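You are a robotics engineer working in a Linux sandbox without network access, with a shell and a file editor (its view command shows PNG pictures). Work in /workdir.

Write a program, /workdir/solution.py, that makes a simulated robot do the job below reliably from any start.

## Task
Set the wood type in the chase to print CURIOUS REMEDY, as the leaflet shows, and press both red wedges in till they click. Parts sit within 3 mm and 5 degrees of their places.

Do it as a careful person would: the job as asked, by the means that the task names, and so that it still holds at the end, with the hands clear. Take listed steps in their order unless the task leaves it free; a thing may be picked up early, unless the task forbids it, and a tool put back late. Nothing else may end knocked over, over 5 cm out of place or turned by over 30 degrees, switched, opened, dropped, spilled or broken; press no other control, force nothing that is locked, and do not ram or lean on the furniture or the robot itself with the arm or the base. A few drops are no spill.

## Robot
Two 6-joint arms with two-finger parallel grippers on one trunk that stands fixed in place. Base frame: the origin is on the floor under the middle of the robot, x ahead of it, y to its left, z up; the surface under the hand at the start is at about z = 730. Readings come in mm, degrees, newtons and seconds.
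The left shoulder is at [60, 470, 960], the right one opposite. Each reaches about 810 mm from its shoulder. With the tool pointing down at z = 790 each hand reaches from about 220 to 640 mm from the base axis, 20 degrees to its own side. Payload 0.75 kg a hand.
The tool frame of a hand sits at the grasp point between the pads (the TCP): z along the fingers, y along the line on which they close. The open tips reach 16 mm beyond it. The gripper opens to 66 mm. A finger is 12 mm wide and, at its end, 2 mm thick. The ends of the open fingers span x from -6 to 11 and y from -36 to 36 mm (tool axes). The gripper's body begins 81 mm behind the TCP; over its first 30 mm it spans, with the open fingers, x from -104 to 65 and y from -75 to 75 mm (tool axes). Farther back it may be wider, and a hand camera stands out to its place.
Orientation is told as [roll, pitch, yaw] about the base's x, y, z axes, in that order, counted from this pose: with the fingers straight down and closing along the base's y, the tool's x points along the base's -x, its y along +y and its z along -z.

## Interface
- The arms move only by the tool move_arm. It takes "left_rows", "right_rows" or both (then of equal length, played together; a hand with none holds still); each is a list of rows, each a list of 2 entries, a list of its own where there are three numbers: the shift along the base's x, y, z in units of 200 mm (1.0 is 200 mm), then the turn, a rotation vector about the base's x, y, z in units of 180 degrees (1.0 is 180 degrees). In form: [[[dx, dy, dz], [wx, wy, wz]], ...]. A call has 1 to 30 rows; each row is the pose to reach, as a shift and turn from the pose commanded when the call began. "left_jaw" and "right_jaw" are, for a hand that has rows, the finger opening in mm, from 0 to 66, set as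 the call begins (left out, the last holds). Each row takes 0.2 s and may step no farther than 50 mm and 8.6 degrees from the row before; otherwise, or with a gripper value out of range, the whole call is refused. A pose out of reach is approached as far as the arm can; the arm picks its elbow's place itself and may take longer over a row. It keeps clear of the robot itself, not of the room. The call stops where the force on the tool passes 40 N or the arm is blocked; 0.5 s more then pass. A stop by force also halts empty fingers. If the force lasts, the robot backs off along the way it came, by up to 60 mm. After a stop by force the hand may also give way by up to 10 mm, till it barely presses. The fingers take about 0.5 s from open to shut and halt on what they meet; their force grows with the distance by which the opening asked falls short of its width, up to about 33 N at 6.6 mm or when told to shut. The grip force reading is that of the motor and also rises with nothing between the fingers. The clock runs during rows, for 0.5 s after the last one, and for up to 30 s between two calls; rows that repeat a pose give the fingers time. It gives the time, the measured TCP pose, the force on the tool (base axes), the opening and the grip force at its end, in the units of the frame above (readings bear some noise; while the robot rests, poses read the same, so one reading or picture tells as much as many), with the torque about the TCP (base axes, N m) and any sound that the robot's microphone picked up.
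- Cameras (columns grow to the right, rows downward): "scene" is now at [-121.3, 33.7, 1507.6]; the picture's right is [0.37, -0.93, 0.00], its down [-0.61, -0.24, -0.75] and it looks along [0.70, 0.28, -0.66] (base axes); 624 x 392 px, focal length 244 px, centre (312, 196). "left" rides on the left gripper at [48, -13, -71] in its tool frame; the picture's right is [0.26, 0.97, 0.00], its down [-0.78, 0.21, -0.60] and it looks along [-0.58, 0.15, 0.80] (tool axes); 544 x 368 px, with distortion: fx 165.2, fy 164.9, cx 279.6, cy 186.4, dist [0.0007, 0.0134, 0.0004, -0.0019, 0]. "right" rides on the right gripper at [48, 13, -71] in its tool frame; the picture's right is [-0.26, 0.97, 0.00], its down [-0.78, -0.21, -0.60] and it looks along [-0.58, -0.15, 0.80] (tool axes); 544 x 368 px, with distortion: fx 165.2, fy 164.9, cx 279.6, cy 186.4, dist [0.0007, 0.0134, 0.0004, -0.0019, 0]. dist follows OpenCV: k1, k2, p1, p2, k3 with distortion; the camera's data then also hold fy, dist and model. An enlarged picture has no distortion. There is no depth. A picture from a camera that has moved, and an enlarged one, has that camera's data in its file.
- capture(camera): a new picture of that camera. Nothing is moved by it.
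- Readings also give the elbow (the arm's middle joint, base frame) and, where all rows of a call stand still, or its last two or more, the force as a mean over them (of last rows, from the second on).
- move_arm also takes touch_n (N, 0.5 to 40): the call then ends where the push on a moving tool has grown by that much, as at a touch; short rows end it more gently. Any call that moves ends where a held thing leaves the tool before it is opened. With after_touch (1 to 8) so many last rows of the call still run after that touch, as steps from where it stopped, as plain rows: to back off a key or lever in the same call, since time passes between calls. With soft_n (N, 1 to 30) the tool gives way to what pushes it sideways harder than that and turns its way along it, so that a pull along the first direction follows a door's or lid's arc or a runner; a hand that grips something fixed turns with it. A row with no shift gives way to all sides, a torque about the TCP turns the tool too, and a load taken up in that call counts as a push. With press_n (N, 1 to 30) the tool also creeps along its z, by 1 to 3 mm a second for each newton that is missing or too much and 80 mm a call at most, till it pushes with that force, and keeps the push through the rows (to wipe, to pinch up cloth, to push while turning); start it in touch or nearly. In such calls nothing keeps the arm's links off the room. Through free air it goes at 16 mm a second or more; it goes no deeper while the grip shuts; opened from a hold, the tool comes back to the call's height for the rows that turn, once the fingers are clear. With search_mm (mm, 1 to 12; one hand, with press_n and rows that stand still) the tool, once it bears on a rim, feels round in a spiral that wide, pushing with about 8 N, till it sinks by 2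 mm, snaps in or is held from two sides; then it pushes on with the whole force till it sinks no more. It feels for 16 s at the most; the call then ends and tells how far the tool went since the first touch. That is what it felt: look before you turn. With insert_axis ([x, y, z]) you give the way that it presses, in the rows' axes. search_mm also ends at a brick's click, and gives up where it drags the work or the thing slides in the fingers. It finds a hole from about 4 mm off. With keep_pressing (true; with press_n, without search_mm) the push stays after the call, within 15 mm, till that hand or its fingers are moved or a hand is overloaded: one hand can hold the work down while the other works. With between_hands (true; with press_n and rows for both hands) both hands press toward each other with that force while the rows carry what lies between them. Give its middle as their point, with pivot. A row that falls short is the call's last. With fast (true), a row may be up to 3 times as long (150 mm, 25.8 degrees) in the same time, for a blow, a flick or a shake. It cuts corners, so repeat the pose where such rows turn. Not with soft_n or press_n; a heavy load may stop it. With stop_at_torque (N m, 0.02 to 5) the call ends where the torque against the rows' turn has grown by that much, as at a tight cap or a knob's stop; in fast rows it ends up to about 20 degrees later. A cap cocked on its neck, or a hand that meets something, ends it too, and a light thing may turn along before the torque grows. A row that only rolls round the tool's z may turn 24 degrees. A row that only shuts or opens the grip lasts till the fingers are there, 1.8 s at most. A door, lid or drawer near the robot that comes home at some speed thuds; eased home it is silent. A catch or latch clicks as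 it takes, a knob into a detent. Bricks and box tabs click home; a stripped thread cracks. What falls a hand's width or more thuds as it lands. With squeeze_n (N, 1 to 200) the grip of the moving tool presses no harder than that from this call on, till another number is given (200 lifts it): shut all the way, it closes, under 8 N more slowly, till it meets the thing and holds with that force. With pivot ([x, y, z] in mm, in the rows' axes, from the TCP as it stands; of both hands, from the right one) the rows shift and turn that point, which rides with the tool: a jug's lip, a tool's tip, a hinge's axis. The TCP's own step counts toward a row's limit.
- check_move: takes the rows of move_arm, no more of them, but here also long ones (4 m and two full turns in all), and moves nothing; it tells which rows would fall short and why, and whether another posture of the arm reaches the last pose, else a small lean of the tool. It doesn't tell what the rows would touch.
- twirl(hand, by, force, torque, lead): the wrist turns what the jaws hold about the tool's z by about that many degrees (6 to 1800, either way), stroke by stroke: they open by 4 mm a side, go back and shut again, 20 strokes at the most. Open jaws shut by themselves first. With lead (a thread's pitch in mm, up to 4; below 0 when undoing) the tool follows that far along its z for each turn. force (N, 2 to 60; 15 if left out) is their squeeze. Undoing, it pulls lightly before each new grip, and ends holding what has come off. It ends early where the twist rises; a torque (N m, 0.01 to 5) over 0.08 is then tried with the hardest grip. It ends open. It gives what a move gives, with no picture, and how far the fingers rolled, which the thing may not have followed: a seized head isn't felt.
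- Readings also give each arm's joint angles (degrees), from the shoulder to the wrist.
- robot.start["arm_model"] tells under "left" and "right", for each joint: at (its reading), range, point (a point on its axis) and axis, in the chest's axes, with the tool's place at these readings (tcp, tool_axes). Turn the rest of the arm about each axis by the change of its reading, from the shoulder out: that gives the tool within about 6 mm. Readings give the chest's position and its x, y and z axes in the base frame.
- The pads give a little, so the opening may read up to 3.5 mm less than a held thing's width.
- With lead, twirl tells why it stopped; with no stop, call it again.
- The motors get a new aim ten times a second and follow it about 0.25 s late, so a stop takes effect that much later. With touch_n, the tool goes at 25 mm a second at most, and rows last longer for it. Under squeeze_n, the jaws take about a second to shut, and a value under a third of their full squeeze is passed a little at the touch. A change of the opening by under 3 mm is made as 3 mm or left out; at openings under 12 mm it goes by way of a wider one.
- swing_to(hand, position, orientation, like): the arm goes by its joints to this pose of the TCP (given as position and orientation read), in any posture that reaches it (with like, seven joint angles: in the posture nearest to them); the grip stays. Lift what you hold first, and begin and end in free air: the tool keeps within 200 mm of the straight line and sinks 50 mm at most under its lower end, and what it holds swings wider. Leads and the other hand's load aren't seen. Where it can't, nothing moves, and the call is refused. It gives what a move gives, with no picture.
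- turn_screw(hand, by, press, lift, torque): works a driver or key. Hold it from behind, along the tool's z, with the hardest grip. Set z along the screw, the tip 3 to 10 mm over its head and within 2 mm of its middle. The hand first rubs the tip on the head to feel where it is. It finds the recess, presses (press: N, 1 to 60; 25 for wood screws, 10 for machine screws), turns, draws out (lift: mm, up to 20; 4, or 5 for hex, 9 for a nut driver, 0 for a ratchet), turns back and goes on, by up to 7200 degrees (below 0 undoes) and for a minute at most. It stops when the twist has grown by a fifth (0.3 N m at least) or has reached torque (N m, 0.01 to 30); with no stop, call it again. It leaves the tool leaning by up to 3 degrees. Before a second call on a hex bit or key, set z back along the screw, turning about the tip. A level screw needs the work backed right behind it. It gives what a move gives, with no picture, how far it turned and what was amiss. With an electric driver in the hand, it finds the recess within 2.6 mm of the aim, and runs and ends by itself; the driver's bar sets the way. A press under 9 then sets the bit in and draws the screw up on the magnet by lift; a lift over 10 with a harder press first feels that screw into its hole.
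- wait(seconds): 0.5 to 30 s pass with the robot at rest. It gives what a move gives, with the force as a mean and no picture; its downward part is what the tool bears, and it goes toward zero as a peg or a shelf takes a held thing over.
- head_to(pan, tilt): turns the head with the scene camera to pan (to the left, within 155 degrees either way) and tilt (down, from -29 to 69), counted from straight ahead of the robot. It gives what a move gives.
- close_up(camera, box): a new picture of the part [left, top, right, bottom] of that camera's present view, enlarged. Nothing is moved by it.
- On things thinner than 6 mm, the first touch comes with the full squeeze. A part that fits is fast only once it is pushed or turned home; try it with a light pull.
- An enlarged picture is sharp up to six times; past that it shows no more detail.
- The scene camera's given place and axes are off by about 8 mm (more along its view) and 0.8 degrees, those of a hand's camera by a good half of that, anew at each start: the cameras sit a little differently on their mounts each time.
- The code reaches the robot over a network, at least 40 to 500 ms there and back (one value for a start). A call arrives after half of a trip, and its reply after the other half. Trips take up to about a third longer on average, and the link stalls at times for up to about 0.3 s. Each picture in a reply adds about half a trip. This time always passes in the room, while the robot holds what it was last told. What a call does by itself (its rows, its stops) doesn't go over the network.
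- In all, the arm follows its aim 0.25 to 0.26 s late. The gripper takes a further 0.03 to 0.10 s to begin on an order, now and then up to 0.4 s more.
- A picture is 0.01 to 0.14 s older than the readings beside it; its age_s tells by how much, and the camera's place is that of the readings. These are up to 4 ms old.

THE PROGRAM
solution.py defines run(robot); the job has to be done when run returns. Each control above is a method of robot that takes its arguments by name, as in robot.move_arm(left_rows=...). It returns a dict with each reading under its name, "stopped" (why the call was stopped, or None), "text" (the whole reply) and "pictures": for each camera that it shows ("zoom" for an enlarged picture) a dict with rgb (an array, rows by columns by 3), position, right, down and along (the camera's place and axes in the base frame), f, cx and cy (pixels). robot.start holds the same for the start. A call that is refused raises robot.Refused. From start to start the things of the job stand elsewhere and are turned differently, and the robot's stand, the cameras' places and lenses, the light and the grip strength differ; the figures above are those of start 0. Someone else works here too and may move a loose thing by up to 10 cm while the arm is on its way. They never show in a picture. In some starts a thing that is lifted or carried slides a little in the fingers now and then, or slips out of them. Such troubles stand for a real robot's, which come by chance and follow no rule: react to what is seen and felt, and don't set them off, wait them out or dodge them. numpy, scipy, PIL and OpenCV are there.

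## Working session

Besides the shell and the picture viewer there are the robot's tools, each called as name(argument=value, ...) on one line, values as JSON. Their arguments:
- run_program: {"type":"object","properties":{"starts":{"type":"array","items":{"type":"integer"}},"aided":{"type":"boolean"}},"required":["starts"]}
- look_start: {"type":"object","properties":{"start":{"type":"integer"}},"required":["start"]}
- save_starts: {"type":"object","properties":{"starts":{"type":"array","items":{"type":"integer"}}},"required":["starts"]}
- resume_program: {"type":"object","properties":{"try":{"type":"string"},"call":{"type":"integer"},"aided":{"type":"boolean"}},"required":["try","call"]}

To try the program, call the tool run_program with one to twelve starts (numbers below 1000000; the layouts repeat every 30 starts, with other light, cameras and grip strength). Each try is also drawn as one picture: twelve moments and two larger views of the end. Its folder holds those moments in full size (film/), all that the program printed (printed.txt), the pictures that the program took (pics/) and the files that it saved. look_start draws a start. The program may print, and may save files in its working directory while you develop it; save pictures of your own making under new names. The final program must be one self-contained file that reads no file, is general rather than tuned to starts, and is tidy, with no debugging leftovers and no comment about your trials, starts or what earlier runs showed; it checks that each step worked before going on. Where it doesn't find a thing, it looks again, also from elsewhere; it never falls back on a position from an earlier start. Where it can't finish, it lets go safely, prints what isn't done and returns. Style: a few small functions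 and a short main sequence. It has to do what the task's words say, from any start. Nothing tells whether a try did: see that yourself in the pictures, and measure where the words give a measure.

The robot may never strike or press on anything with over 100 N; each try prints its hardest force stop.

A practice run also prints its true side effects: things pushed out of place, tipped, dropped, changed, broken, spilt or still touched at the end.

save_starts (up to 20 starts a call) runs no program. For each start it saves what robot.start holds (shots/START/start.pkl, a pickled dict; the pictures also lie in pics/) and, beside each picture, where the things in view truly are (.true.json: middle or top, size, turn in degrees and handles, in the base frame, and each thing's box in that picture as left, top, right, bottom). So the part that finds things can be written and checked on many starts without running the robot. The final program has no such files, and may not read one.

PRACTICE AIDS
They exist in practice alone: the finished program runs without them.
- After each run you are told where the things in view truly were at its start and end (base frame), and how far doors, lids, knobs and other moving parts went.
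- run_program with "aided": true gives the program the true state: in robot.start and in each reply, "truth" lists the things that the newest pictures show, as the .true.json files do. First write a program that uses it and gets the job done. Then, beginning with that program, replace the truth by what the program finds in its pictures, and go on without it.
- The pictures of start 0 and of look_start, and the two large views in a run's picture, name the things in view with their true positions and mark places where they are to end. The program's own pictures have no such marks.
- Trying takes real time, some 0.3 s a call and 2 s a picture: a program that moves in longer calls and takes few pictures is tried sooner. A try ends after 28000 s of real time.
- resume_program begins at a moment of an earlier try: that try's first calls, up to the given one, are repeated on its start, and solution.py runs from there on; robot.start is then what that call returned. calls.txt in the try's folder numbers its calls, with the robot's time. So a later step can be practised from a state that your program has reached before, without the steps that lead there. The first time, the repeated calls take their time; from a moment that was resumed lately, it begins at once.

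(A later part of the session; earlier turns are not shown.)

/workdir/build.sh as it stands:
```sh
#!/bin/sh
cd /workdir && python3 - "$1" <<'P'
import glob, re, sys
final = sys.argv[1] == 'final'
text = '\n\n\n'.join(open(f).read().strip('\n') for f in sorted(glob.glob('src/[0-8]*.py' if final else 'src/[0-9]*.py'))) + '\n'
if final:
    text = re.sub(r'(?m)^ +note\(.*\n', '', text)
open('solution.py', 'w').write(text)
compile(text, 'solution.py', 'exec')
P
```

```bash
cd /workdir && cat src/25_fallen.py src/30_arm.py src/40_bench.py
```

```text
# ---------------------------------------------------------------- parts that have fallen

PALETTE = np.array([BOARD, WOOD, BROWN, RED])  # all greys count as the first
QUARTER_TURNS = Rotation.create_group("O").as_matrix()


def tints(colours):
    return -np.diff(np.log(np.add(colours, 20.0)))


def kind_of(colours):
    return norm(tints(colours)[..., None, :] - tints(PALETTE), axis=-1).argmin(-1)


def evidence(view, known):
    """For each pixel, the distance to the known things, and the odds of each kind of colour.

    Odds run from -1 to 1, against what those things would show. The view itself teaches the hues.
    """
    depth, drawn = render(view, known)
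    seen, usual = [np.moveaxis((25 * tints(colours) + 12).astype(int).clip(0, 47), -1, 0)
                   for colours in (cv2.GaussianBlur(view.image, (0, 0), 0.7), PALETTE)]
    expected, (counts, prior) = kind_of(drawn), np.zeros((2, len(PALETTE), 48, 48))
    too_red = (expected == 0) & (seen[0] > usual[0, 1])  # for a grey
    np.add.at(counts, (expected, *seen), (view.hidden == 0) & ~too_red)
    prior[(range(len(PALETTE)), *usual)] = 300
    counts = gaussian_filter(counts, (0, 0.7, 0.7)) + gaussian_filter(prior, (0, 2.5, 2.5))
    odds = np.log(counts / counts.sum((1, 2), keepdims=True) + 1e-4)[:, seen[0], seen[1]]
    odds = ((odds - np.take_along_axis(odds, expected[None], 0)) / 1.5).clip(-1, 1)
    dark = cv2.morphologyEx(np.log(view.image[..., 0] + 20), cv2.MORPH_BLACKHAT, np.ones((13, 13)))
    ink = (4 * dark - 0.8).clip(0, 1) * (expected == 0) * (drawn != INK).any(2)
    odds[0], odds[1] = odds[0] + ink, np.minimum(odds[1], 1 - 2 * ink)
    odds[:, [0, -1]] = odds[:, :, [0, -1]] = odds[:, view.hidden > 0] = 0
    return depth, odds


def skin(shape):
    """Points spread over a part, from its middle, with their normals and kinds of colour."""
    (planes, colour), step = shape.solids[0], shape.radius ** 0.5 / 1.8
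    grid = box(*[size * (np.arange(0.5, count) / count - 0.5)
                 for size, count in zip(shape.size, np.round(shape.size / step))])
    gaps = (grid + (0, 0, shape.size[2] / 2)) @ planes[:, :3].T + planes[:, 3]
    rows, faces = np.nonzero((gaps > -step) & (gaps.max(1, keepdims=True) < 0))
    normals = planes[faces, :3]
    points, inked = grid[rows] - gaps[rows, faces, None] * normals, np.zeros(len(rows), bool)
    for loop in shape.loops:
        outline = loop[:, :2].astype(np.float32)
        inked ^= [cv2.pointPolygonTest(outline, (x, y), False) > 0 for x, y, _ in points]
    inked &= normals[:, 2] > 0.9
    return points + np.outer(inked, (0, 0, RELIEF)), normals, kind_of(colour) * ~inked


def locate(views, name, place, known, size=600):
    """The part near place, lying any way, whose outlines fit the views best, and a score up to 1.

    Poses are bred: the best tenth stays, and the rest are its shifted and turned copies.
    """
    shape, height = SHAPES[name], relief_map(known, -1, 0)
    points, normals, kinds = skin(shape)
    sightings = [(view, *evidence(view, known)) for view in views]

    def judge(spins, middles):
        spots, outward = points @ spins.swapaxes(1, 2), normals @ spins.swapaxes(1, 2)
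        spots += middles[:, None]
        scores = (0.5 if name == "bar" else 0.01) * (spins[:, 2, 2] - 1)  # upright is likelier
        scores -= 0.006 * abs((spots[..., 2] - height(spots)).min(1))  # it must rest on something
        for view, depth, odds in sightings:
            sights, last = view.T[:3, 3] - spots, np.subtract(depth.shape[::-1], 1)
            u, v = np.moveaxis(view.project(spots).round().clip(0, last).astype(int), 2, 0)
            reach = norm(sights, axis=2)
            areas = (sights * outward).sum(2).clip(0) * (reach < depth[v, u] + 1) / reach ** 3
            weight = 4 * norm(view.T[:3, 3] - place) ** 2 / len(views)
            scores += weight * (areas * odds[kinds, v, u]).mean(1)
        return scores

    spins, middles = Rotation.random(size, DICE).as_matrix(), np.tile(place, (size, 1))
    few = size // 10
    for scale in np.geomspace(12, 0.5, 36):
        steps = scale * DICE.normal(size=(size, 6)) * DICE.uniform(0.2, 1, (size, 1))
        steps[:few] = 0
        spins = Rotation.from_rotvec(1.25 * steps[:, 3:] / shape.radius).as_matrix() @ spins
        spins[-2 * few:] = spins[-2 * few:] @ DICE.choice(QUARTER_TURNS, 2 * few)
        middles = middles + steps[:, :3]
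        scores = judge(spins, middles)
        best = np.resize(np.argsort(-scores)[:few], size)
        spins, middles = spins[best], middles[best]
    return scores.max(), Thing(name, pose(middles[0], spins[0]) @ shift(z=-shape.size[2] / 2))


# ---------------------------------------------------------------- the arms

DOWN = turn(y=180)  # the tool with its fingers straight down
TIP = shift(4.7, 0, 15.8)  # the point between the ends of the fingers, from the TCP
SPAN = 605.9  # from shoulder to wrist with the elbow straight
HAND = 215.6  # from wrist to finger ends
STIFFNESS = np.array([1.5, 3.0, 3.0, 0.3, 0.5, 0.2])  # of the joints, N m a degree
Stop = namedtuple("Stop", "T pace force", defaults=(25, (0, 0, 0)))  # pace is in mm a row
NEAR = [80, 0, 480, 270]  # the part of a hand's picture that shows the work


def finger(gap, side, body=False):
    """Corners of a finger's end or, generously, of its body; the origin is between the ends."""
    sections = ([(-26, 17, 5, 25, -53), (-35, 22, 6, 30, -68)] if body else
                [(-5, 5, -0.1, 1.6, 0), (-23.4, 14.8, 4.9, 24.7, -51.6)])
    return np.vstack([box((x0, x1), side * (gap / 2 + np.array([y0, y1])), (z,))
                      for x0, x1, y0, y1, z in sections])


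class Arm:
    """One arm: its model, the errors of that model, and moves that allow for its soft joints."""

    def __init__(self, robot, side):
        self.robot, self.side = robot, side
        start, used = robot.start, [0, 1, 3, 4, 5, 6]
        model = start["arm_model"][side]
        chest = pose(start["chest position"], np.transpose(start["chest axes"]))
        self.points = apply(chest, model["point"])[used]
        axes = np.array(model["axis"])[used] @ chest[:3, :3].T
        self.axes = axes / norm(axes, axis=1, keepdims=True)
        self.limits = (np.array(model["range"])[used] + (0.5, -0.5)).T
        self.q = self.zero = np.array(model["at"])[used]
        axes = Rotation.from_matrix(np.transpose(model["tool_axes"])).as_matrix()
        self.rest = chest @ pose(model["tcp"], axes)
        self.aim = self.held = self.grip = None
        self.parked = self.clicked = False
        self.read(start)
        self.told_mount = inv(self.forward(self.q)[0]) @ view_of(start["pictures"][side]).T
        self.mount = inv(TIP) @ self.told_mount
        # Errors of the arm's foot (a nudge), of its joints (degrees) and of its hand (a nudge).
        self.errors = np.zeros(18)
        self.covariance = np.diag(np.repeat([15, 2, 2, 2, 1.5, 1], 3) ** 2.0)

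    def forward(self, q):
        """The TCP's pose as read at joint angles q, and its nudge for a degree of each joint."""
        T, axes, points = np.eye(4), [], []
        spins = Rotation.from_rotvec(self.axes * (q - self.zero)[:, None], degrees=True)
        for axis, point, spin in zip(self.axes, self.points, spins.as_matrix()):
            axes.append(T[:3, :3] @ axis)
            points.append(apply(T, point))
            T = T @ pose(point - spin @ point, spin)
        T = T @ self.rest
        return T, np.radians(np.c_[np.cross(axes, T[:3, 3] - points), 100 * np.array(axes)].T)

    def inverse(self, T, q):
        """The joint angles near q at which the TCP reads T, or None."""
        for _ in range(60):
            now, slopes = self.forward(q)
            error = between(now, T)
            if norm(error) < 0.002:
                return np.r_[q[:5], (q[5] + 180) % 360 - 180]
            step = np.linalg.solve(slopes.T @ slopes + 0.001 * np.eye(6), slopes.T @ error)
            q = q + step / max(1, abs(step).max() / 25)
            q[2] = max(q[2], 15)
        return None

    def frames(self, errors):
        shoulder = pose(self.points[1])
        return nudge(shoulder, errors[:6]) @ inv(shoulder), TIP @ nudge(np.eye(4), errors[12:])

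    def tips(self, q, errors=None):
        """Where the finger ends truly are at joint readings q."""
        errors = self.errors if errors is None else errors
        foot, hand = self.frames(errors)
        return foot @ self.forward(q + errors[6:12])[0] @ hand

    def solve(self, T):
        """The joint readings that put the finger ends at T, or None."""
        foot, hand = self.frames(self.errors)
        T = inv(foot) @ T @ inv(hand)
        bearings = [np.arctan2(*(p - self.points[0])[1::-1]) for p in (T[:3, 3], self.points[4])]
        waist = self.zero[0] + self.axes[0, 2] * np.degrees(bearings[0] - bearings[1])
        seed = np.array([waist, 30, 80, 0, 70, 0])
        spin = Rotation.from_matrix(self.forward(seed)[0][:3, :3].T @ T[:3, :3]).as_quat()
        seed[5] = np.degrees(2 * np.arctan2(spin[2], spin[3])) * self.axes[5] @ self.rest[:3, 2]
        q = self.inverse(T, seed)
        if q is None:
            return None
        q = q - self.errors[6:12]
        within = (q > self.limits[0]).all() and (q < self.limits[1]).all()
        return q if within and q[2] > 24 and q[4] > 12 else None

    @property
    def T(self):
        return self.tips(self.q)

    def read(self, reply):
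        angles = Rotation.from_euler("xyz", reply[f"{self.side}_orientation"], degrees=True)
        told = pose(reply[f"{self.side}_position"], angles.as_matrix()) @ DOWN
        joints = np.delete(reply[f"{self.side}_joint angles"], 2)
        q = self.inverse(told, joints)
        self.q, self.gap = joints if q is None else q, reply[f"{self.side}_finger_gap"]
        self.clicked |= "snap" in reply["text"] or "click" in reply["text"]

    def anchor(self):
        """Rises and swings to a pose of its own choice, so that the robot's aim is known."""
        rows = [[[0, 0, z / 200], [0, 0, 0]] for z in (5, 12, 22, 34, 45)]
        self.read(self.robot.move_arm(**{f"{self.side}_rows": rows}))
        T = shift(z=10) @ self.forward(self.q)[0]
        angles = Rotation.from_matrix((T @ DOWN)[:3, :3]).as_euler("xyz", degrees=True)
        reply = self.robot.swing_to(hand=self.side, position=T[:3, 3].tolist(),
                                    orientation=angles.tolist())
        self.read(reply)
        if reply["stopped"]:
            raise Mishap(f"the {self.side} arm is not free: {reply['stopped']}")
        self.aim = self.inverse(T, self.q)

    def lead(self, q, way, force):
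        """How far the aim must lie beyond q against weight, friction and a force on the tool."""
        T, slopes = self.forward(q)
        sag = norm((T[:3, 3] - self.points[1])[:2]) / 420
        friction = np.array([0.17, 0.3 + 0.47 * sag, 0.22, 0.14, 0.18, 0.14])
        wrench = np.r_[force, np.cross(T[:3, :3] @ TIP[:3, 3], force) / 100]
        torques = np.degrees(wrench @ slopes) / 1000
        return friction * way - (0, sag, 0.33, 0, 0, 0) + torques / STIFFNESS

    def send(self, aims, jaw=None):
        """Plays these joint aims, with more between them where a step is too long for a row."""
        rows = [self.aim]
        for aim in np.clip(aims, *self.limits):
            step = between(self.forward(rows[-1])[0], self.forward(aim)[0])
            count = int(max(norm(step[:3]) / 45, norm(step[3:]) / 13.5)) + 1
            rows += list(np.linspace(rows[-1], aim, count + 1)[1:])
        for first in range(1, len(rows), 22):
            start, part = self.forward(self.aim)[0], rows[first:first + 22]
            steps = [between(start, self.forward(aim)[0]) for aim in part]
            order = {f"{self.side}_rows": [[(step[:3] / 200).tolist(),
                                            (step[3:] / 100 / np.pi).tolist()] for step in steps]}
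            if jaw is not None:
                order[f"{self.side}_jaw"] = float(np.clip(jaw, 0, 66))
            reply = self.robot.move_arm(**order)
            self.read(reply)
            self.aim, self.parked = part[-1], False
            if reply["stopped"]:
                self.aim = None
                raise Mishap(f"the {self.side} arm was stopped: {reply['stopped']}")

    def move(self, *stops, jaw=None, pause=0):
        """Sets the jaws, waits some rows, and takes the finger ends through the stops."""
        if self.aim is None:
            self.anchor()
        aims, start, pushing = [self.aim] * pause, self.q, np.zeros(3)
        for T, pace, force in stops:
            goal, here, last = self.solve(T), self.tips(start), start
            if goal is None:
                raise Mishap(f"the {self.side} arm cannot reach {T[:3, 3].round()}")
            count = int(max(norm(between(here, T)[:3]) / pace, abs(goal - start).max() / 5)) + 2
            for share in np.sin(np.linspace(0, np.pi / 2, count + 1)[1:]) ** 2:
                q = start + share * (goal - start)
                dip = max(0, min(T[2, 3], here[2, 3]) - self.tips(q)[2, 3])
                q[1] += dip / self.forward(q)[1][2, 1]
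                way = np.clip((q - last) * count ** 2 / 0.3, -1, 1)
                aims.append(q + self.lead(q, way, pushing + share * (force - pushing)))
                last = q
            start, pushing = goal, np.array(force)
        self.send(aims, jaw)

    def park(self):
        """Takes the hand up and aside, clear of the work and of the head's view."""
        home = shift(290, 580 * np.sign(self.points[1, 1]), 1000) @ DOWN
        if not self.parked:
            rise = [Stop(shift(z=800 - self.T[2, 3]) @ self.T)] if self.T[2, 3] < 790 else []
            self.move(*rise, Stop(home, 40))
        self.parked = True

    def settle(self, T, within):
        """Corrects the pose in free air till it is within so many mm of T along x, y and z."""
        goal, bias = self.solve(T), 0
        for attempt in range(4):
            if (abs(between(self.T, T)[:3]) < np.multiply(within, 1 + 0.2 * attempt)).all():
                break
            bias = np.clip(bias + 0.3 * (goal - self.q), -0.5, 0.5)
            way = np.clip((goal - self.q) / 0.12, -1, 1)
            self.send([goal + bias + self.lead(goal, way, (0, 0, 0))])

    def snap(self, part):
        """An enlarged picture from the hand, with the fingers marked as in the way."""
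        view = view_of(self.robot.close_up(camera=self.side, box=part)["pictures"]["zoom"])
        q = self.inverse(view.T @ inv(self.told_mount), self.q)
        self.q = self.q if q is None else q
        view.T = self.T @ self.mount
        for side, body in itertools.product((-1, 1), (False, True)):
            view.cover(view.hidden, apply(self.T, finger(self.gap, side, body)), 3)
        return view

    def find_fingers(self):
        """Measures where the camera sits from the outline of the open fingers."""
        for spin in (20, -40, 60, -20):
            view = self.snap([170, 100, 390, 249])
            dark = 0.33 * np.percentile(view.image, 75)
            view.image = (BLACK + 2 * np.maximum(view.image - dark, 0)).astype(np.float32)
            view.hidden[:], view.T, view.slack = 0, self.mount, slack(8, 8, 10, 0.5, 0.5, 0.5)
            fingers = Shape([(finger(self.gap, side), BLACK) for side in (-1, 1)])
            if fit(view, [Thing("fingers", np.eye(4), FIXED, fingers)], (), 40, 0.85) > 0.75:
                self.mount = view.T
                return
            self.move(Stop(self.T @ turn(z=spin)))
        raise Mishap(f"the {self.side} hand's camera does not show its fingers")

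    def play(self):
        """The slack of the held part: it can slide between the pads, but hardly across them."""
        T = self.T
        spread = block_diag(T[:3, :3], T[:3, :3])
        spread[:3, 3:] = np.cross(T[:3, :3].T, self.held.T[:3, 3] - T[:3, 3]).T / 100
        return spread @ slack(2.5, 0.6, 2.5, 1.5, 5, 1.5) @ spread.T

    def camera_slopes(self):
        here = self.T @ self.mount
        return np.transpose([between(here, self.tips(self.q, self.errors + step) @ self.mount)
                             for step in 0.01 * np.eye(18)]) / 0.01

    def learn(self, view):
        """Corrects the arm's model by a fitted view, as a Kalman filter does."""
        gain = self.covariance @ self.camera_slopes().T @ inv(view.slack)
        for _ in range(3):
            self.errors = self.errors + gain @ between(self.T @ self.mount, view.T)
        self.covariance -= gain @ (view.slack - view.fitted) @ gain.T
        self.covariance += np.diag(np.repeat([0.25, 0.03, 0.04, 0.08, 0.1, 0.05], 3) ** 2)


# ---------------------------------------------------------------- keeping track of the parts

SEATED = (3, 6, 3.5)  # how far a part's corners may seem to lie from their places


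class Bench:
    """The robot and what it knows: the chase, the parts set in it and the loose ones."""

    def __init__(self, robot):
        self.robot = robot
        self.arms = [Arm(robot, "left"), Arm(robot, "right")]
        self.chase = self.head = self.outline = None
        self.loose, self.set = [], []

    @property
    def level(self):
        return self.chase.T[2, 3]

    @property
    def things(self):
        return [self.chase, *self.set, *self.loose]

    def besides(self, thing):
        return [other for other in self.things if other is not thing]

    def missing(self):
        names = ["bar", *ROWS[1], *ROWS[-1], "wedge", "wedge"]
        for thing in self.set + self.loose:
            names.remove(thing.name)
        return names

    def park(self, but=None):
        for arm in self.arms:
            if arm is not but:
                arm.park()

    def head_view(self, place, zoom=5):
        """An enlarged picture of that place from the head."""
        size = np.array(self.head.hidden.shape[::-1])
        middle = np.clip(self.head.project(place), size / zoom / 2, size - size / zoom / 2)
        part = np.r_[middle - size / zoom / 2, middle + size / zoom / 2].round().astype(int)
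        view = view_of(self.robot.close_up(camera="scene", box=part.tolist())["pictures"]["zoom"])
        view.T = self.head.T
        return view

    def find_chase(self):
        """Finds the chase, which from then on fixes the head's pose and the board's level."""
        for pan in (0, 30, -30):
            self.robot.head_to(pan=pan, tilt=45)
            self.head = view_of(self.robot.capture(camera="scene")["pictures"]["scene"])
            rough = best_guess(self.head, "chase", ZONE, 450)[1][:3, 3]
            view = self.head_view(rough)
            chase = Thing("chase", best_guess(view, "chase", rough, 15)[1],
                          slack(5, 5, 4, 0.01, 0.01, 5))
            view.slack = slack(8, 8, 8, 1.4, 1.4, 1.4)
            if fit(view, [chase], (), 20, 0.85) > 0.55:
                self.chase, self.head.T, chase.slack = chase, view.T, FIXED
                return
        raise Mishap("the chase was not found")

    def view_on(self, views, place, span):
        """One of the views that shows all within span of the place, else a new one."""
        for view in views:
            if view.frames(place, span):
                return view
        views.append(self.head_view(place))
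        return views[-1]

    def add_strays(self, views):
        """Adds missing parts that stand on the board, the surest first. Tells if there were any."""
        spots, found, count = [], [], len(self.loose)
        for view in views:
            spots += patches(view, warm(view, self.set + self.loose), self.level + 12)
        spots.sort(key=lambda spot: -spot[1])
        for k, (place, span) in enumerate(spots):
            inside = any(norm(place - other) + span <= wide + 6 for other, wide in spots[:k])
            if span > 16 and not inside:
                place, names = np.r_[place[:2], self.level], set(self.missing())
                view = self.view_on(views, place, min(span + 10, 60))
                found += candidates(view, names - {"bar"}, place, span - 10, self.things)
                if span > 70 and "bar" in names:
                    view = self.view_on(views, place, 130)
                    found += candidates(view, ["bar"], place, 50, self.things)
        for score, thing in sorted(found, key=lambda pair: -pair[0]):
            if score > SURE and thing.name in self.missing():
                under = relief_map(self.things, -3)(apply(thing.T, thing.shape.points))
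                if under.max() < self.level + 1:
                    self.loose.append(thing)
        return len(self.loose) > count

    def gone(self, things, views):
        """Those of the things that the head does not see where they are thought to be."""
        for thing in list(things):
            trial = Thing(thing.name, thing.T, ROUGH)
            view = self.view_on(views, thing.T[:3, 3], thing.shape.radius)
            score = rate(view, trial, self.besides(thing), 3)
            note("gone?", thing.name, score, between(thing.T, trial.T))
            if score < SURE or not trial.is_at(thing.T, SEATED):
                yield thing
            elif not trial.is_at(thing.T, 2):
                thing.T, thing.slack = trial.T, ROUGH

    def survey(self):
        """Checks with the head camera that the loose parts are in place, and finds the others."""
        self.park()
        views = [self.head_view(ZONE + (0, y, 0)) for y in range(-480, 481, 240)]
        for thing in self.gone(self.loose, views):
            self.loose.remove(thing)
        for rows in ((), (-180, 220)):
            if self.missing():
                views += [self.head_view(ZONE + (x, y, 0))
                          for x in rows for y in range(-480, 721, 300)]
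            while self.missing() and self.add_strays(views):
                pass
        for name in self.missing():
            self.search(name, views)
        for arm, y in itertools.product(self.arms, (0, 220, 440)):
            if self.missing():
                place = ZONE + (0, y * np.sign(arm.points[1, 1]), 60)
                for view in self.look_from(arm, place, [0]):
                    self.search(self.missing()[0], [view])

    def search(self, name, views):
        """Examines the places where the views show something like the missing part."""
        kind, tried = kind_of(SHAPES[name].solids[0][1]), []
        guesses = [locate([view], name, place, self.things, 200)
                   for view in views for place, span in patches(
                       view, evidence(view, self.things)[1][kind] > 0.3, self.level + 20)
                   if span > 7]
        for score, guess in sorted(guesses, key=lambda pair: -pair[0]):
            note("guess", name, score, guess.middle)
            if score > 0.35 and all(norm(guess.middle - place) > 25 for place in tried):
                tried.append(guess.middle)
                if self.examine(guess):
                    return

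    def look_from(self, arm, place, yaws):
        """Views of the place from the hand, turned by each of these angles that it can."""
        x, y, _ = place - arm.points[1]
        outward, views = pose(place) @ turn(z=np.degrees(np.arctan2(y, x))) @ turn(y=-15), []
        self.park(but=arm)
        for yaw in yaws:
            with suppress(Mishap):
                arm.move(Stop(outward @ turn(z=yaw) @ shift(-45, 0, 65) @ DOWN, 35), jaw=66)
                views.append(self.look(arm))
        return views

    def examine(self, guess):
        """Looks at a part from all sides, and adds it as it lies. Tells whether it was there."""
        self.park()
        views = [self.head_view(guess.middle)]
        for arm in sorted(self.arms, key=lambda arm: norm(guess.middle - arm.points[1])):
            if len(views) < 4:
                views += self.look_from(arm, guess.middle, (-150, -80, 0, 80, 150))
        score, thing = locate(views, guess.name, guess.middle, self.things)
        note("examined", guess.name, len(views), score, thing.middle, thing.T[:3, 2], thing.T[:3, 0])
        thing.fallen = score > 0.35 and len(views) > 1
        if thing.fallen:
            self.loose.append(thing)
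        return thing.fallen

    def look(self, arm):
        """Takes a picture from the hand, and corrects by it the arm and the standing parts."""
        view, slopes = arm.snap(NEAR), arm.camera_slopes()
        view.slack = slopes @ arm.covariance @ slopes.T
        held = [arm.held] if arm.held else []
        standing = {thing: thing.T for thing in self.besides(arm.held)}
        for thing in held:
            thing.T = arm.T @ inv(arm.grip)
        if len(visible_edges(view, list(standing), held)[0]) < (80 if held else 40):
            view.slack = FIXED
            return view
        share = fit(view, list(standing), held, tries=16)
        for thing, T in standing.items():
            if share < 0.35 or thing.shown < 25 or thing.agrees < 0.45:
                thing.T = T
            elif thing is not self.chase:
                thing.slack = KNOWN
        if share < 0.35:
            raise Mishap(f"the {arm.side} hand's picture does not fit")
        arm.learn(view)
        view.T, view.slack = arm.T @ arm.mount, FIXED
        return view

    def calibrate(self, arm):
        """Looks at the parts near the arm from a safe height, to learn most of its errors."""
        for thing in sorted(self.loose, key=lambda thing: norm(thing.middle - arm.points[1]))[:3]:
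            x, y, _ = thing.middle - arm.points[1]
            above = pose(thing.middle + (0, 0, 75)) @ turn(z=np.degrees(np.arctan2(y, x)))
            with suppress(Mishap):
                arm.move(Stop(above @ turn(y=-10) @ DOWN, 35))
                self.look(arm)
                break
        arm.park()

    def measure(self, view, thing, spread):
        """Fits one part in a hand's view, more widely if need be. Tells whether it was found."""
        best, wide = Thing(thing.name, thing.T, spread), Thing(thing.name, thing.T, 9 * spread)
        if fit(view, [best], self.besides(thing), tries=8) < 0.6:
            if fit(view, [wide], self.besides(thing), tries=20) > best.agrees + 0.15:
                best = wide
        thing.agrees = best.agrees
        if best.agrees > 0.3:
            thing.T = best.T
        return best.agrees > 0.3
```

```bash
cd /workdir && cat src/50_plan.py src/60_job.py src/90_dev.py; cat dev/drop_test.py
```

```text
# ---------------------------------------------------------------- choosing grips and routes

DEPTH = 5.5  # how far the finger ends reach below a part's top
HOVER = 45.0  # how far parts are lifted
Leg = namedtuple("Leg", "cost thing arm grip width opening goal last")


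class Grips:
    """Ways to hold a part: poses of the finger ends in its frame, with their widths and costs."""

    def __init__(self, name, rests=(0,)):
        shape, rows, bar = SHAPES[name], {}, name == "bar"
        lying = [shape.lying(spin) for spin in RESTS]
        for rest, yaw, along, lean, roll in itertools.product(
                rests, (90, -90) if bar else (90, -90, 0, 180), (45, 95) if bar else (0,),
                range(-25, 51, 5), range(-15 if bar else -20, 16 if bar else 21, 5)):
            size = abs(RESTS[rest][:3, :3]) @ shape.size
            width = size[0] if abs(yaw) == 90 else size[1]
            opening = round(width) + (16 if roll == 0 else 12)
            depth = DEPTH + width / 2 * np.tan(np.radians(abs(roll))) + max(0, abs(lean) - 25) / 8
            T = (shift(0, -along * np.sign(yaw), size[2] - depth - 3 * bar)
                 @ turn(z=yaw) @ turn(x=roll) @ turn(y=-lean) @ DOWN)
            shell = hand_shell(opening)
            T[2, 3] += max(0, 0.2 - apply(T, shell)[:, 2].min())
            plain = abs(yaw) == 90 and along < 50
            cost = (lean / 25) ** 2 + (roll / 8) ** 2 + (not plain) + 0.3 * (lean < 0)
            if T[2, 3] < size[2] - 4:
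                T = inv(lying[rest]) @ T
                rows[rest, yaw, along, lean, roll] = (
                    T, width, opening, apply(T, shell), cost,
                    plain and rest == roll == 0 and -20 <= lean <= 30)
        keys = [key for key in rows if (*key[:4], 0) in rows]
        (self.poses, self.widths, self.openings, self.shells, self.costs,
         self.for_setting) = map(np.array, zip(*[rows[key] for key in keys]))
        # Once it is lifted, the pads square a part up: then it is held without the roll.
        self.squared = [keys.index((*key[:4], 0)) for key in keys]


@cache
def hand_shell(gap):
    """Points on the outside of the open fingers and on the underside of the hand."""
    ends = np.array([finger(gap, side).reshape(2, 4, 3) for side in (-1, 1)])
    fingers = [(1 - s) * ends[:, 0] + s * ends[:, 1] for s in (0, 0.15, 0.3, 0.5, 1)]
    return np.vstack([np.reshape(fingers, (-1, 3)), box((-22, 22), range(-75, 76, 30), (-94,)),
                      box((45, 62), (-25, 0, 25), (-87,)),
                      box((-109, -85, -60), (-30, 0, 30), (-92,))])


def bumps(points, height):
    return (points[..., 2] < height(points)).any(-1)


def grip_costs(bench, grips, T, height=None):
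    """For each arm and grip, how awkward it is with the part at T; infinite if it cannot be."""
    tools, costs = T @ grips.poses, []
    for arm in bench.arms:
        foot, _ = arm.frames(arm.errors)
        wrists = tools[:, :3, 3] - HAND * tools[:, :3, 2] - apply(foot, arm.points[1])
        bend = np.degrees(np.arccos(np.minimum(norm(wrists, axis=1) / SPAN, 1)))
        slope = np.degrees(np.arcsin(wrists[:, 2] / norm(wrists, axis=1)))
        outward = (tools[:, :2, 2] * wrists[:, :2]).sum(1) / norm(wrists[:, :2], axis=1)
        droop = np.degrees(np.arctan2(-tools[:, 2, 2], outward))
        elbow, shoulder, wrist = bend - 9, slope + bend - 10.5, slope - bend + droop - 14
        spare = np.min([elbow, shoulder + arm.errors[7], wrist], 0)  # degrees left in the joints
        costs.append(np.where(spare > 0, np.maximum(0, 8 - spare) ** 2 / 16, np.inf))
    costs = np.array(costs)
    if height:
        usable = np.flatnonzero(np.isfinite(costs).any(0))
        costs[:, usable[bumps(apply(T, grips.shells[usable]), height)]] = np.inf
    return costs


def free_spots(bench, thing, rest, height):
    """Poses among the parts, on the bare board, at which this part can be put down that way."""
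    x, y, _ = abs(RESTS[rest][:3, :3]) @ thing.shape.size / 2 + 8
    outline = box(np.linspace(-x, x, 7), np.linspace(-y, y, 7 + int(y / 5)), (0,))
    lying = thing.shape.lying(RESTS[rest])
    for x, y in itertools.product(range(300, 700, 20), range(-400, 600, 25)):
        for yaw in range(0, 360, 45) if (bench.outline @ (x, y, 1)).max() < -5 else ():
            T = shift(x, y, bench.level) @ turn(z=yaw)
            if height(apply(T, outline)).max() < bench.level + 1:
                yield T @ lying


def route(bench, thing, seat):
    """The next leg of a part's best way to its seat. Other legs turn it over or pass it on."""
    rests = (0, 1, 3) if thing.rest == 3 else {0, thing.rest}
    grips = Grips(thing.name, rests)
    height, *tighter = [relief_map(bench.besides(thing), margin, margin - 2)
                        for margin in (4, 2, 1)]
    seats = [seat, seat @ turn(z=180)] if thing.name in SYMMETRIC else [seat]
    start = grips.costs + np.min([12 * k + grip_costs(bench, grips, thing.T, room)
                                  for k, room in enumerate([height, *tighter])], 0)
    finish = [np.where(grips.for_setting, grip_costs(bench, grips, T), np.inf) for T in seats]
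    spots = [T for rest in rests for T in free_spots(bench, thing, rest, height)]
    there = np.array([grip_costs(bench, grips, T, height) for T in spots]).reshape(-1, *start.shape)
    goals, costs = seats + spots, np.array(finish)
    for _ in range(1 + len(rests)):
        onward = 3 + (there + grips.costs + costs.min(0)).min((1, 2))
        costs = np.r_[finish, there[..., grips.squared] + onward[:, None, None]]
    ways = np.array([between(thing.T, goal) for goal in goals])
    toil = norm(ways[:, :3], axis=1) / 300 + abs(ways[:, 5]) * (thing.shape.size[1] / 1500) ** 2
    total = start + costs + toil[:, None, None]
    if thing.fallen:  # it goes by way of the board, where its face is read again
        total[:len(seats)] = np.inf
    for index in np.argsort(total, axis=None)[:300]:
        g, a, k = np.unravel_index(index, total.shape)
        ends = [shift(z=z) @ T for z in (0, HOVER)
                for T in (thing.T @ grips.poses[k], goals[g] @ grips.poses[grips.squared[k]])]
        if total[g, a, k] < np.inf and all(bench.arms[a].solve(T) is not None for T in ends):
            return Leg(total[g, a, k], thing, bench.arms[a], grips.poses[k], grips.widths[k],
                       grips.openings[k], goals[g], g < len(seats))
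    return None


def spots_at_hand(bench, arm):
    """As long as the arm holds a part: free spots where it can put it down, the nearest first."""
    if arm.held is None:
        return
    thing, height = arm.held, relief_map(bench.besides(arm.held))
    thing.T = here = arm.T @ inv(arm.grip)
    spots, tried = free_spots(bench, thing, thing.rest, height), []
    for T in sorted(spots, key=lambda T: norm(between(here, T))):
        if arm.held is None or arm.gap < 8:
            return
        shell = apply(arm.grip, hand_shell(round(arm.gap) + 13))
        T = shift(z=max(0, bench.level - apply(T, shell)[:, 2].min())) @ T
        fresh = all(norm(T[:3, 3] - place) > 24 for place in tried)
        if fresh and not bumps(apply(shift(z=3) @ T, shell), height) and all(
                arm.solve(shift(z=z) @ T @ arm.grip) is not None for z in (-1, HOVER)):
            tried.append(T[:3, 3])
            yield T


# ---------------------------------------------------------------- handling the parts

def approach(bench, leg):
    """Takes the open hand over the part and looks. Tells whether it is right above it."""
    arm, thing = leg.arm, leg.thing
    bench.park(but=arm)
    arm.move(Stop(shift(z=HOVER) @ thing.T @ leg.grip, 35), jaw=leg.opening)
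    bench.look(arm)
    note("find", thing.name, int(thing.shown), thing.agrees)
    if thing.agrees < 0.45 and not thing.fallen:
        bench.survey()
        if thing in bench.loose:  # the head sees it there, but the hand does not
            bench.loose.remove(thing)
            bench.examine(thing)
        return False
    return norm(between(arm.T, shift(z=HOVER) @ thing.T @ leg.grip)[:3]) < 7


def pick(leg):
    """Grips the part and lifts it."""
    arm, thing = leg.arm, leg.thing
    grasp = thing.T @ leg.grip
    arm.move(Stop(shift(z=14) @ grasp, 12), Stop(grasp, 4))
    note("down", between(grasp, arm.T))
    if between(grasp, arm.T)[2] > 5:
        raise Mishap(f"the fingers did not get down beside the {thing.name}")
    arm.settle(grasp, (3, 3, 1.5))
    grip = inv(thing.T) @ arm.T
    across = np.round(grip[:3, 1])
    spin = 100 * np.cross(grip[:3, 1], across)
    arm.held, arm.grip = thing, nudge(grip, np.r_[-across * (across @ grip[:3, 3]), spin])
    arm.move(Stop(shift(z=HOVER) @ arm.T, 10), jaw=0, pause=4)
    note("lifted", arm.gap, between(leg.grip, arm.grip))
    if not -5 < arm.gap - leg.width < 6:
        raise Mishap(f"the fingers do not hold the {thing.name}")


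def carry(arm, *stops):
    """Takes the held part through the stops."""
    arm.move(*[stop._replace(T=stop.T @ arm.grip) for stop in stops])
    if arm.gap < 8:
        raise Mishap(f"the {arm.held.name} has slipped out of the fingers")


def check_grip(bench, arm):
    """Measures how the held part sits between the fingers."""
    view, thing = bench.look(arm), arm.held
    thing.T = arm.T @ inv(arm.grip)
    if not bench.measure(view, thing, arm.play()):
        raise Mishap(f"the {thing.name} sits askew in the fingers")
    grip = inv(thing.T) @ arm.T
    note("grip", between(arm.grip, grip), thing.agrees)
    if thing.name == "bar":  # its ends are too far off to show a slide along it
        grip[1, 3] = arm.grip[1, 3]
    arm.grip = grip
    if grip[2, 3] < thing.shape.size[2] - 12:
        raise Mishap(f"the {thing.name} has slid up between the fingers")


def offset(arm, goal):
    """The nudge from the goal to the held part."""
    return between(goal, arm.T @ inv(arm.grip))


def let_go(arm):
    arm.held.T, arm.held = arm.T @ inv(arm.grip), None
    arm.move(Stop(shift(z=10) @ arm.T, 4), Stop(shift(z=HOVER) @ arm.T, 14),
             jaw=arm.gap + 13, pause=3)


def lower(arm, goal, within=8):
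    """Lowers the held part till it stands at the goal, and lets go."""
    thing = arm.held
    carry(arm, Stop(shift(z=10) @ goal, 12), Stop(shift(z=-1) @ goal, 3, (0, 0, -1.5)))
    note("put", offset(arm, goal))
    if offset(arm, goal)[2] > within:
        carry(arm, Stop(shift(z=HOVER) @ goal))
        raise Mishap(f"something lies where the {thing.name} was to be put")
    let_go(arm)
    thing.T, thing.slack = pose((*thing.T[:2, 3], goal[2, 3]), goal[:3, :3]), VAGUE


def put_down(bench, leg):
    """Puts the held part on the board, for the other hand or for another grip."""
    carry(leg.arm, Stop(shift(z=HOVER) @ leg.goal))
    bench.look(leg.arm)
    lower(leg.arm, leg.goal)
    if leg.thing.fallen:
        bench.loose.remove(leg.thing)
        return bench.survey()
    bench.look(leg.arm)
    note("stands", between(leg.goal, leg.thing.T), leg.thing.agrees)
    leg.thing.slack = ROUGH


def way_in(leg, seat, side, attempt):
    """Stops that rest a part on the rim, one edge low, and slide it till it drops into its seat.

    Further stops wiggle it along its row. Each attempt starts from a slightly different place.
    """
    flip = inv(seat) @ leg.goal

    def stop(x, y, z, pace, force=(0, 0, 0), spin=(0, 0, 0)):
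        T = seat @ shift(side * x, y, z) @ turn(spin[0], -side * spin[1], spin[2]) @ flip
        return Stop(T, pace, seat[:3, :3] @ np.multiply(force, (side, 1, 1)))

    if leg.thing.name == "bar":
        end = np.sign(leg.grip[1, 3] * flip[1, 1])
        y, tilt = end * (-2.5, -0.5, -4.5, 1.5)[attempt], (0.5 * end, 11, 0)
        return [stop(4.5, y, 39, 25, spin=tilt), stop(4.5, y, 20, 6, spin=tilt),
                stop(4.5, y, 7.5, 3, (0, 0, -3), tilt),
                stop(4.5, y + 4 * end, 7, 1.5, (0, 4 * end, -3), tilt),
                stop(-1, end, 6, 1.2, (-3, 1.5 * end, -4), tilt),
                stop(-0.5, 0, -1, 2, (-2, 0, -4))], []
    y, tilt = (1.5 if leg.thing.name == "wedge" else 6) + (0, 2, -1, 4)[attempt], (0, 3, 0)
    return ([stop(5, y, 39, 25, spin=tilt), stop(5, y, 28, 8, spin=tilt),
             stop(5, y, 8, 4, (0, 0, -1), tilt), stop(-1.5, y, 6, 1.5, (-2, 0, -2), tilt),
             stop(0, y, -1, 2.5, (0, 0, -3)), stop(0, -1, -1, 2, (0, -2, -1))],
            [stop(0, -1, -1, 2, (0, -5, -3), (0, 0, yaw)) for yaw in (-2, 2, -1, 1, 0)])


def insert(bench, leg, seat, side):
    """Sets the held part in the chase, and lets go once it is felt to be down."""
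    arm, name = leg.arm, leg.thing.name
    for attempt in range(4):
        (hover, near, *inward), wiggles = way_in(leg, seat, side, attempt)
        carry(arm, hover)
        check_grip(bench, arm)
        carry(arm, near)
        if name in ("bar", "wedge"):
            arm.settle(near.T @ arm.grip, (2, 1, 3))
        note("near", offset(arm, leg.goal))
        carry(arm, *inward)
        note("home", offset(arm, leg.goal))
        x, y, z, _, _, yaw = offset(arm, leg.goal)
        straight = name != "bar" or max(abs(x), abs(yaw)) < 3
        if straight and z < {"wedge": 9, "bar": 2}.get(name, 5):
            if name in SORTS and y > 1.5:
                carry(arm, *wiggles)
                note("wiggled", offset(arm, leg.goal))
            return let_go(arm)
        arm.move(Stop(shift(z=25) @ arm.T, 6))
    raise Mishap(f"the {name} does not go down into the chase")


def check_seat(bench, leg):
    """Looks where the part has come to lie."""
    thing = leg.thing
    thing.T, thing.slack = leg.goal, KNOWN
    if thing.name == "bar":  # only the head sees both of its ends
        return bench.survey()
    seen = bench.measure(bench.look(leg.arm), thing, slack(1.5, 2, 2, 3, 3, 3))
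    note("left", between(leg.goal, thing.T), thing.agrees, seen)
    if not seen:
        raise Mishap(f"the {thing.name} does not show in its place")
    thing.slack = TOSSED


def press(bench, wedge, seat):
    """Presses on the wedge with shut fingers, harder and harder. Tells whether it has clicked."""
    grips = Grips("wedge")
    costs = grip_costs(bench, grips, wedge.T) + np.where(grips.for_setting, grips.costs, np.inf)
    a, k = np.unravel_index(costs.argmin(), costs.shape)
    arm, axes = bench.arms[a], (wedge.T @ grips.poses[k])[:3, :3]
    top, home = [pose(apply(T, (0, 0, wedge.shape.size[2])), axes) for T in (wedge.T, seat)]
    if not arm.clicked:
        bench.park(but=arm)
        arm.move(Stop(shift(z=HOVER) @ top, 35), jaw=0)
        bench.look(arm)
        arm.move(Stop(shift(z=7) @ top, 10))
        arm.settle(shift(z=7) @ top, (3, 1.2, 3))
        for force in (8, 13, 18, 22):
            if not arm.clicked:
                arm.move(Stop(home, 3, (0, 0, -force)))
                note("press", force, between(home, arm.T), arm.clicked)
        arm.move(Stop(shift(z=HOVER) @ top, 10))
    return arm.clicked


def free_hands(bench):
    """Puts down any part that is still held, on a free spot nearby, and parks the hands."""
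    for arm in bench.arms:
        for within, spot in zip((8, 8, 8, 8, np.inf), spots_at_hand(bench, arm)):
            with suppress(Mishap):
                carry(arm, Stop(shift(z=HOVER) @ spot))
                lower(arm, spot, within)
        arm.held = None
        arm.park()


def seats():
    """Each part in the leaflet's order, with its seat in the chase and the side of its row."""
    yield "bar", shift(z=FLOOR), 1
    for side, names in ROWS.items():
        edge = -INNER_Y
        for name in names:
            width = SORTS[name][0]
            yield name, shift(side * ROW_X, edge + width / 2, FLOOR), side
            edge += width
    for side in ROWS:
        yield "wedge", shift(side * ROW_X, INNER_Y - 8.5, FLOOR), side


def advance(bench, name, seat, side):
    """Takes a part of that name one leg on its way. Tells whether one is in the seat by then."""
    if name in bench.missing():
        raise Mishap(f"the {name} was not found")
    parts = [thing for thing in bench.loose if thing.name == name]
    parts = [thing for thing in parts if thing.T[2, 3] > bench.level + 2] or parts
    for thing in parts:
        if (thing.is_at(seat, SEATED) if name != "wedge" else
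                thing.is_at(seat, (4, 6, 10)) and press(bench, thing, seat)):
            thing.T = min(seat, seat @ turn(z=180), key=lambda T: norm(between(T, thing.T)))
            thing.slack = KNOWN
            bench.loose.remove(thing)
            bench.set.append(thing)
            return True
    legs = [leg for leg in (route(bench, thing, seat) for thing in parts) if leg]
    if not legs:
        raise Mishap(f"the {name} cannot be gripped where it lies")
    leg = min(legs, key=lambda leg: leg.cost)
    note("LEG", name, leg.arm.side, leg.cost, leg.thing.T[:3, 3], "->", leg.goal[:3, 3], (leg.thing.T @ leg.grip)[:3, 2])
    if approach(bench, leg):
        pick(leg)
        if leg.last:
            insert(bench, leg, seat, side)
            check_seat(bench, leg)
        else:
            put_down(bench, leg)
    return False


def set_part(bench, name, seat, side):
    """Brings a part of that name to its seat, and starts afresh after each mishap."""
    troubles, afresh = [], False
    for arm in bench.arms:
        arm.clicked = False
    for _ in range(30):
        try:
            if afresh:
                free_hands(bench)
                bench.survey()
                note("missing", bench.missing())
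            afresh = False
            if advance(bench, name, seat, side):
                return
        except (Mishap, bench.robot.Refused) as mishap:
            note("MISHAP", mishap)
            troubles, afresh = troubles + [str(mishap)], True
            if troubles.count(troubles[-1]) > 4:
                break
    raise Mishap(troubles[-1] if afresh else f"the {name} does not stay in its place")


def get_ready(bench):
    """Finds the chase and the parts, and learns the errors of both arms."""
    for arm in bench.arms:
        arm.park()
        arm.find_fingers()
    bench.find_chase()
    bench.survey()
    note("missing", bench.missing())
    corners = np.vstack([apply(thing.T, thing.shape.corners) for thing in bench.things])
    bench.outline = ConvexHull(corners[:, :2]).equations
    for arm in reversed(bench.arms):
        bench.calibrate(arm)
        note("calibrated", arm.errors)


def check_forme(bench):
    """Takes the hands away and looks over both rows, which by now hide the bar."""
    free_hands(bench)
    astray = [thing.name for thing in bench.gone(bench.set[1:], [])]
    if astray:
        raise Mishap(f"these do not show in their places: {', '.join(astray)}")


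def run(robot):
    bench = Bench(robot)
    try:
        get_ready(bench)
        for name, seat, side in seats():
            set_part(bench, name, bench.chase.T @ seat, side)
        check_forme(bench)
        print("Both rows are set and both wedges have clicked.")
    except (Mishap, robot.Refused) as mishap:
        note("END", mishap)
        unset = [thing.name for thing in bench.loose] + bench.missing()
        print(f"Not finished: {mishap}. Not set: {', '.join(unset) or 'nothing'}.")
        with suppress(Mishap, robot.Refused):
            free_hands(bench)


# ================================================================ development only
import pickle, time, traceback, sys
np.set_printoptions(precision=1, suppress=True, linewidth=200)
LOG, NOTES, BENCH = [], [], []
class Logged:
    def __init__(s, robot): s.robot = robot; s.start = robot.start; s.Refused = robot.Refused; LOG.append(('start', {}, robot.start))
    def __getattr__(s, name):
        def f(**kw):
            r = getattr(s.robot, name)(**kw); LOG.append((name, kw, r)); return r
        return f
def note(*words):
    NOTES.append('%4d ' % (len(LOG) - 1) + ' '.join('%.2f' % w if isinstance(w, float) else str(w) for w in words))
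_look, _init, _run = Bench.look, Bench.__init__, run
STATES = []
def _snap(b, tag):
    STATES.append((len(LOG) - 1, tag, [(t.name, t.T, t.shown, t.agrees, t in b.set) for t in b.things if t], [(a.q, a.errors, a.mount, a.gap, a.T) for a in b.arms]))
def look(self, arm, *a, **k):
    try: return _look(self, arm, *a, **k)
    finally: _snap(self, arm.side)
SENDS = []
_send = Arm.send
def send(self, aims, jaw=None):
    q0, a0 = self.q, self.aim
    try: return _send(self, aims, jaw)
    finally: SENDS.append((len(LOG) - 1, self.side, sys._getframe(1).f_code.co_name, q0, a0, np.array(aims), self.q, 0, self.T, self.held and self.held.name, sys._getframe(1).f_locals.get('force')))
Arm.send = send
def init(self, robot): _init(self, robot); BENCH.append(self)
Bench.look, Bench.__init__ = look, init
def run(robot):
    t0 = time.process_time()
    try: _run(Logged(robot))
    except Exception:
        NOTES.append(traceback.format_exc()); print('CRASH', traceback.format_exc()[-300:])
    _snap(BENCH[0], 'end')
    NOTES.append('cpu %.0f' % (time.process_time() - t0))
    open('notes.txt', 'w').write('\n'.join(NOTES) + '\n')
    pickle.dump((LOG, STATES), open('log.pkl', 'wb')); pickle.dump(SENDS, open('sends.pkl', 'wb'))

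# ================================================================ practice test: let parts fall
_insert, DROPPED, LOST = insert, set(), []
def insert(bench, leg, seat, side):
    arm, name = leg.arm, leg.thing.name
    key = tuple(seat[:2, 3].round())
    rng = np.random.default_rng(int(1000 * abs(arm.q.sum())))
    if key not in DROPPED:
        DROPPED.add(key)
        if rng.uniform() < (0.5 if name in ('wedge', 'bar') else 0.25):
            (hover, near, *_), _ = way_in(leg, seat, side, 0)
            share = rng.choice([0, 0, 0.1, 0.2, rng.uniform(0.1, 0.9)])
            here = arm.T @ inv(arm.grip)
            T = nudge(hover.T, share * between(hover.T, here))
            T = shift(*rng.normal(0, 4, 2), rng.uniform(-9, 0) * (share == 0)) @ T @ turn(*rng.normal(0, 4, 3))
            carry(arm, Stop(shift(z=10) @ T), Stop(T)); arm.move(Stop(arm.T), jaw=62, pause=3); arm.held = None
            note('DROP', name, (inv(seat) @ T)[:3, 3]); LOST.append(name)
            raise Mishap('dropped on purpose')
    return _insert(bench, leg, seat, side)
_survey = Bench.survey
def survey(self):
    _survey(self)
    if LOST:
        note('survey', [(t.name, int(t.rest), t.middle.round().tolist(), round(float(np.degrees(np.arccos(t.T[2, 2].clip(-1, 1))))), round(float(t.agrees), 2)) for t in self.loose if t.name == LOST[-1]])
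        truth = [t for e in LOG[-6:] for t in e[2].get('truth') or [] if (' %s ' % LOST[-1].lower()) in ' ' + t['name'].lower() + ' ']
        note('truth', sorted({(t['name'], tuple(t['centre']), t['tilt']) for t in truth[-3:]}))
    _snap(self, 'head')
Bench.survey = survey
```

```bash
cd /workdir && ./build.sh final && wc solution.py && grep -n "note\|DROP\|pickle" solution.py | head; cat runs/030_start44/notes.txt | head -70; ls runs/030_start44
```

```text
 1445  9026 71362 solution.py
  17 missing []
  20 calibrated [ 1.7  0.2  3.8 -1.2 -0.8  0.8  1.3  0.3  0.5 -2.9  0.9 -1.9 -0.  -0.  -0.   0.3  0.1 -0.3]
  23 calibrated [-15.    2.5  -6.    0.9  -0.4  -0.4   0.6  -0.8   0.2  -1.8  -1.1  -1.3   0.2   0.    0.   -0.2  -0.3   0.2]
  23 LEG bar left 3.06 [613.5 197.3 741.1] -> [483.7 192.3 747. ] [ 0.  -0.4 -0.9]
  26 find bar 184 0.91
  27 down [-0.5  1.4 -1.   0.6  0.6  0. ]
  28 lifted 18.80 [ 0.   1.4 -1.   0.6  0.   0. ]
  30 DROP bar [ 1.5 -0.1 30.4]
  30 MISHAP dropped on purpose
  37 gone? cog 1.34 [ 0.   0.   0.   0.  -0.   0.7]
  37 gone? C 1.30 [ 0.1 -0.2  0.  -0.  -0.   0.8]
  37 gone? U 1.28 [-0.1 -0.1  0.   0.  -0.  -0. ]
  37 gone? star 1.27 [ 0.  0.  0.  0. -0. -0.]
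  37 gone? wedge 1.25 [-0.1 -0.  -0.  -0.  -0.   0.1]
  37 gone? D 1.27 [-0.2  0.  -0.   0.   0.  -0.1]
  37 gone? S 1.23 [-0.  -0.   0.   0.  -0.   0.3]
  37 gone? R 1.24 [-0.  -0.   0.   0.   0.  -0.3]
  37 gone? M 1.24 [ 0.3 -0.1  0.   0.   0.  -0.4]
  37 gone? E 1.24 [-0.   0.1  0.   0.   0.  -0.2]
  37 gone? U 1.24 [ 0.   0.   0.   0.  -0.  -0.7]
  37 gone? O 1.23 [-0.1  0.1  0.   0.   0.  -0.2]
  37 gone? Y 1.23 [-0.   0.   0.  -0.  -0.   0.1]
  37 gone? wedge 1.18 [ 0.   0.  -0.   0.  -0.   0.2]
  37 gone? R 1.19 [ 0.1 -0.1  0.  -0.  -0.  -0.2]
  38 gone? bar -0.04 [0. 0. 0. 0. 0. 0.]
  38 gone? I 1.18 [ 0.1 -0.1  0.  -0.   0.   0.5]
  38 gone? E 1.13 [ 0.1 -0.1  0.  -0.   0.  -0.4]
  49 guess bar 0.92 [496.  189.4 763. ]
  61 examined bar 6 0.90 [497.9 191.9 760.4] [0.6 0.1 0.8] [-0.8 -0.1  0.6]
  61 survey [('bar', 0, [498.0, 192.0, 760.0], 35, 0.0)]
  61 truth [('spacing bar', (509.0, 190.0, 762.0), 41)]
  61 missing []
  61 LEG bar left 6.85 [494.6 191.2 755.4] -> [580.  225.  741.1] [-0.3 -0.5 -0.8]
  63 find bar 127 0.65
  64 down [-1.5  0.7 -1.6  0.4  0.5 -0.5]
  66 lifted 10.80 [  0.   -0.1  -0.4  -0.3 -17.4   0. ]
  66 MISHAP the fingers do not hold the bar
  68 put [ 1.5  1.   1.   0.2 -0.8 -0.2]
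  76 gone? cog 1.32 [0.7 0.4 0.  0.  0.  0.5]
  76 gone? C 1.29 [ 0.8  0.3  0.  -0.  -0.  -0.1]
  76 gone? U 1.29 [-0.1 -0.   0.   0.  -0.   0. ]
  76 gone? star 1.26 [ 0.7  0.5  0.  -0.  -0.  -0.5]
  76 gone? wedge 1.27 [-0.1 -0.  -0.  -0.  -0.   0. ]
  76 gone? D 1.27 [-0.2  0.  -0.   0.   0.  -0.1]
  76 gone? S 1.23 [-0.  -0.   0.   0.  -0.   0.1]
  76 gone? R 1.24 [-0.  -0.   0.   0.   0.  -0.2]
  76 gone? M 1.24 [-0.1  0.4  0.   0.  -0.  -0.1]
  76 gone? E 1.24 [-0.   0.1  0.   0.  -0.  -0.1]
  76 gone? U 1.24 [ 1.1  0.4  0.  -0.   0.  -0.2]
  76 gone? O 1.23 [-0.1  0.1 -0.   0.   0.  -0.2]
  76 gone? Y 1.21 [-0.  -0.   0.  -0.  -0.   0.2]
  76 gone? wedge 1.21 [ 0.   0.  -0.   0.  -0.   0.2]
  76 gone? R 1.20 [ 0.1 -0.1  0.  -0.  -0.  -0.1]
  76 gone? I 1.19 [ 0.1 -0.2  0.  -0.   0.   0.3]
  76 gone? E 1.14 [ 0.4 -0.   0.  -0.   0.  -0.4]
  76 gone? bar 1.06 [ 5.   0.7  0.  -0.   0.  -0.5]
  76 survey [('bar', 0, [587.0, 202.0, 747.0], 0, 0.66)]
  76 truth [('spacing bar', (594.0, 200.0, 751.0), 90)]
  76 missing []
  76 LEG bar left 0.60 [587.  202.5 741.1] -> [483.7 192.3 747. ] [-0.  -0.2 -1. ]
  78 find bar 254 0.47
  79 down [-0.8  1.4 -1.9  0.2  0.8  0.1]
  82 lifted 10.80 [ 0.   0.6 -1.8  0.2 -0.   0. ]
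  82 MISHAP the fingers do not hold the bar
  84 put [-0.2 -0.2  2.5 -0.2 -0.2 -0.5]
  92 gone? cog 1.33 [0.7 0.4 0.  0.  0.  0.5]
  92 gone? C 1.29 [ 0.9  0.3  0.  -0.  -0.  -0.1]
  92 gone? U 1.29 [-0.1 -0.   0.   0.  -0.   0. ]
  92 gone? star 1.27 [ 0.7  0.5  0.   0.   0.  -0.5]
  92 gone? wedge 1.26 [-0.1 -0.  -0.  -0.  -0.   0.1]
calls.txt
film
film.png
log.pkl
notes.txt
pics
printed.txt
sends.pkl
solution.py
```

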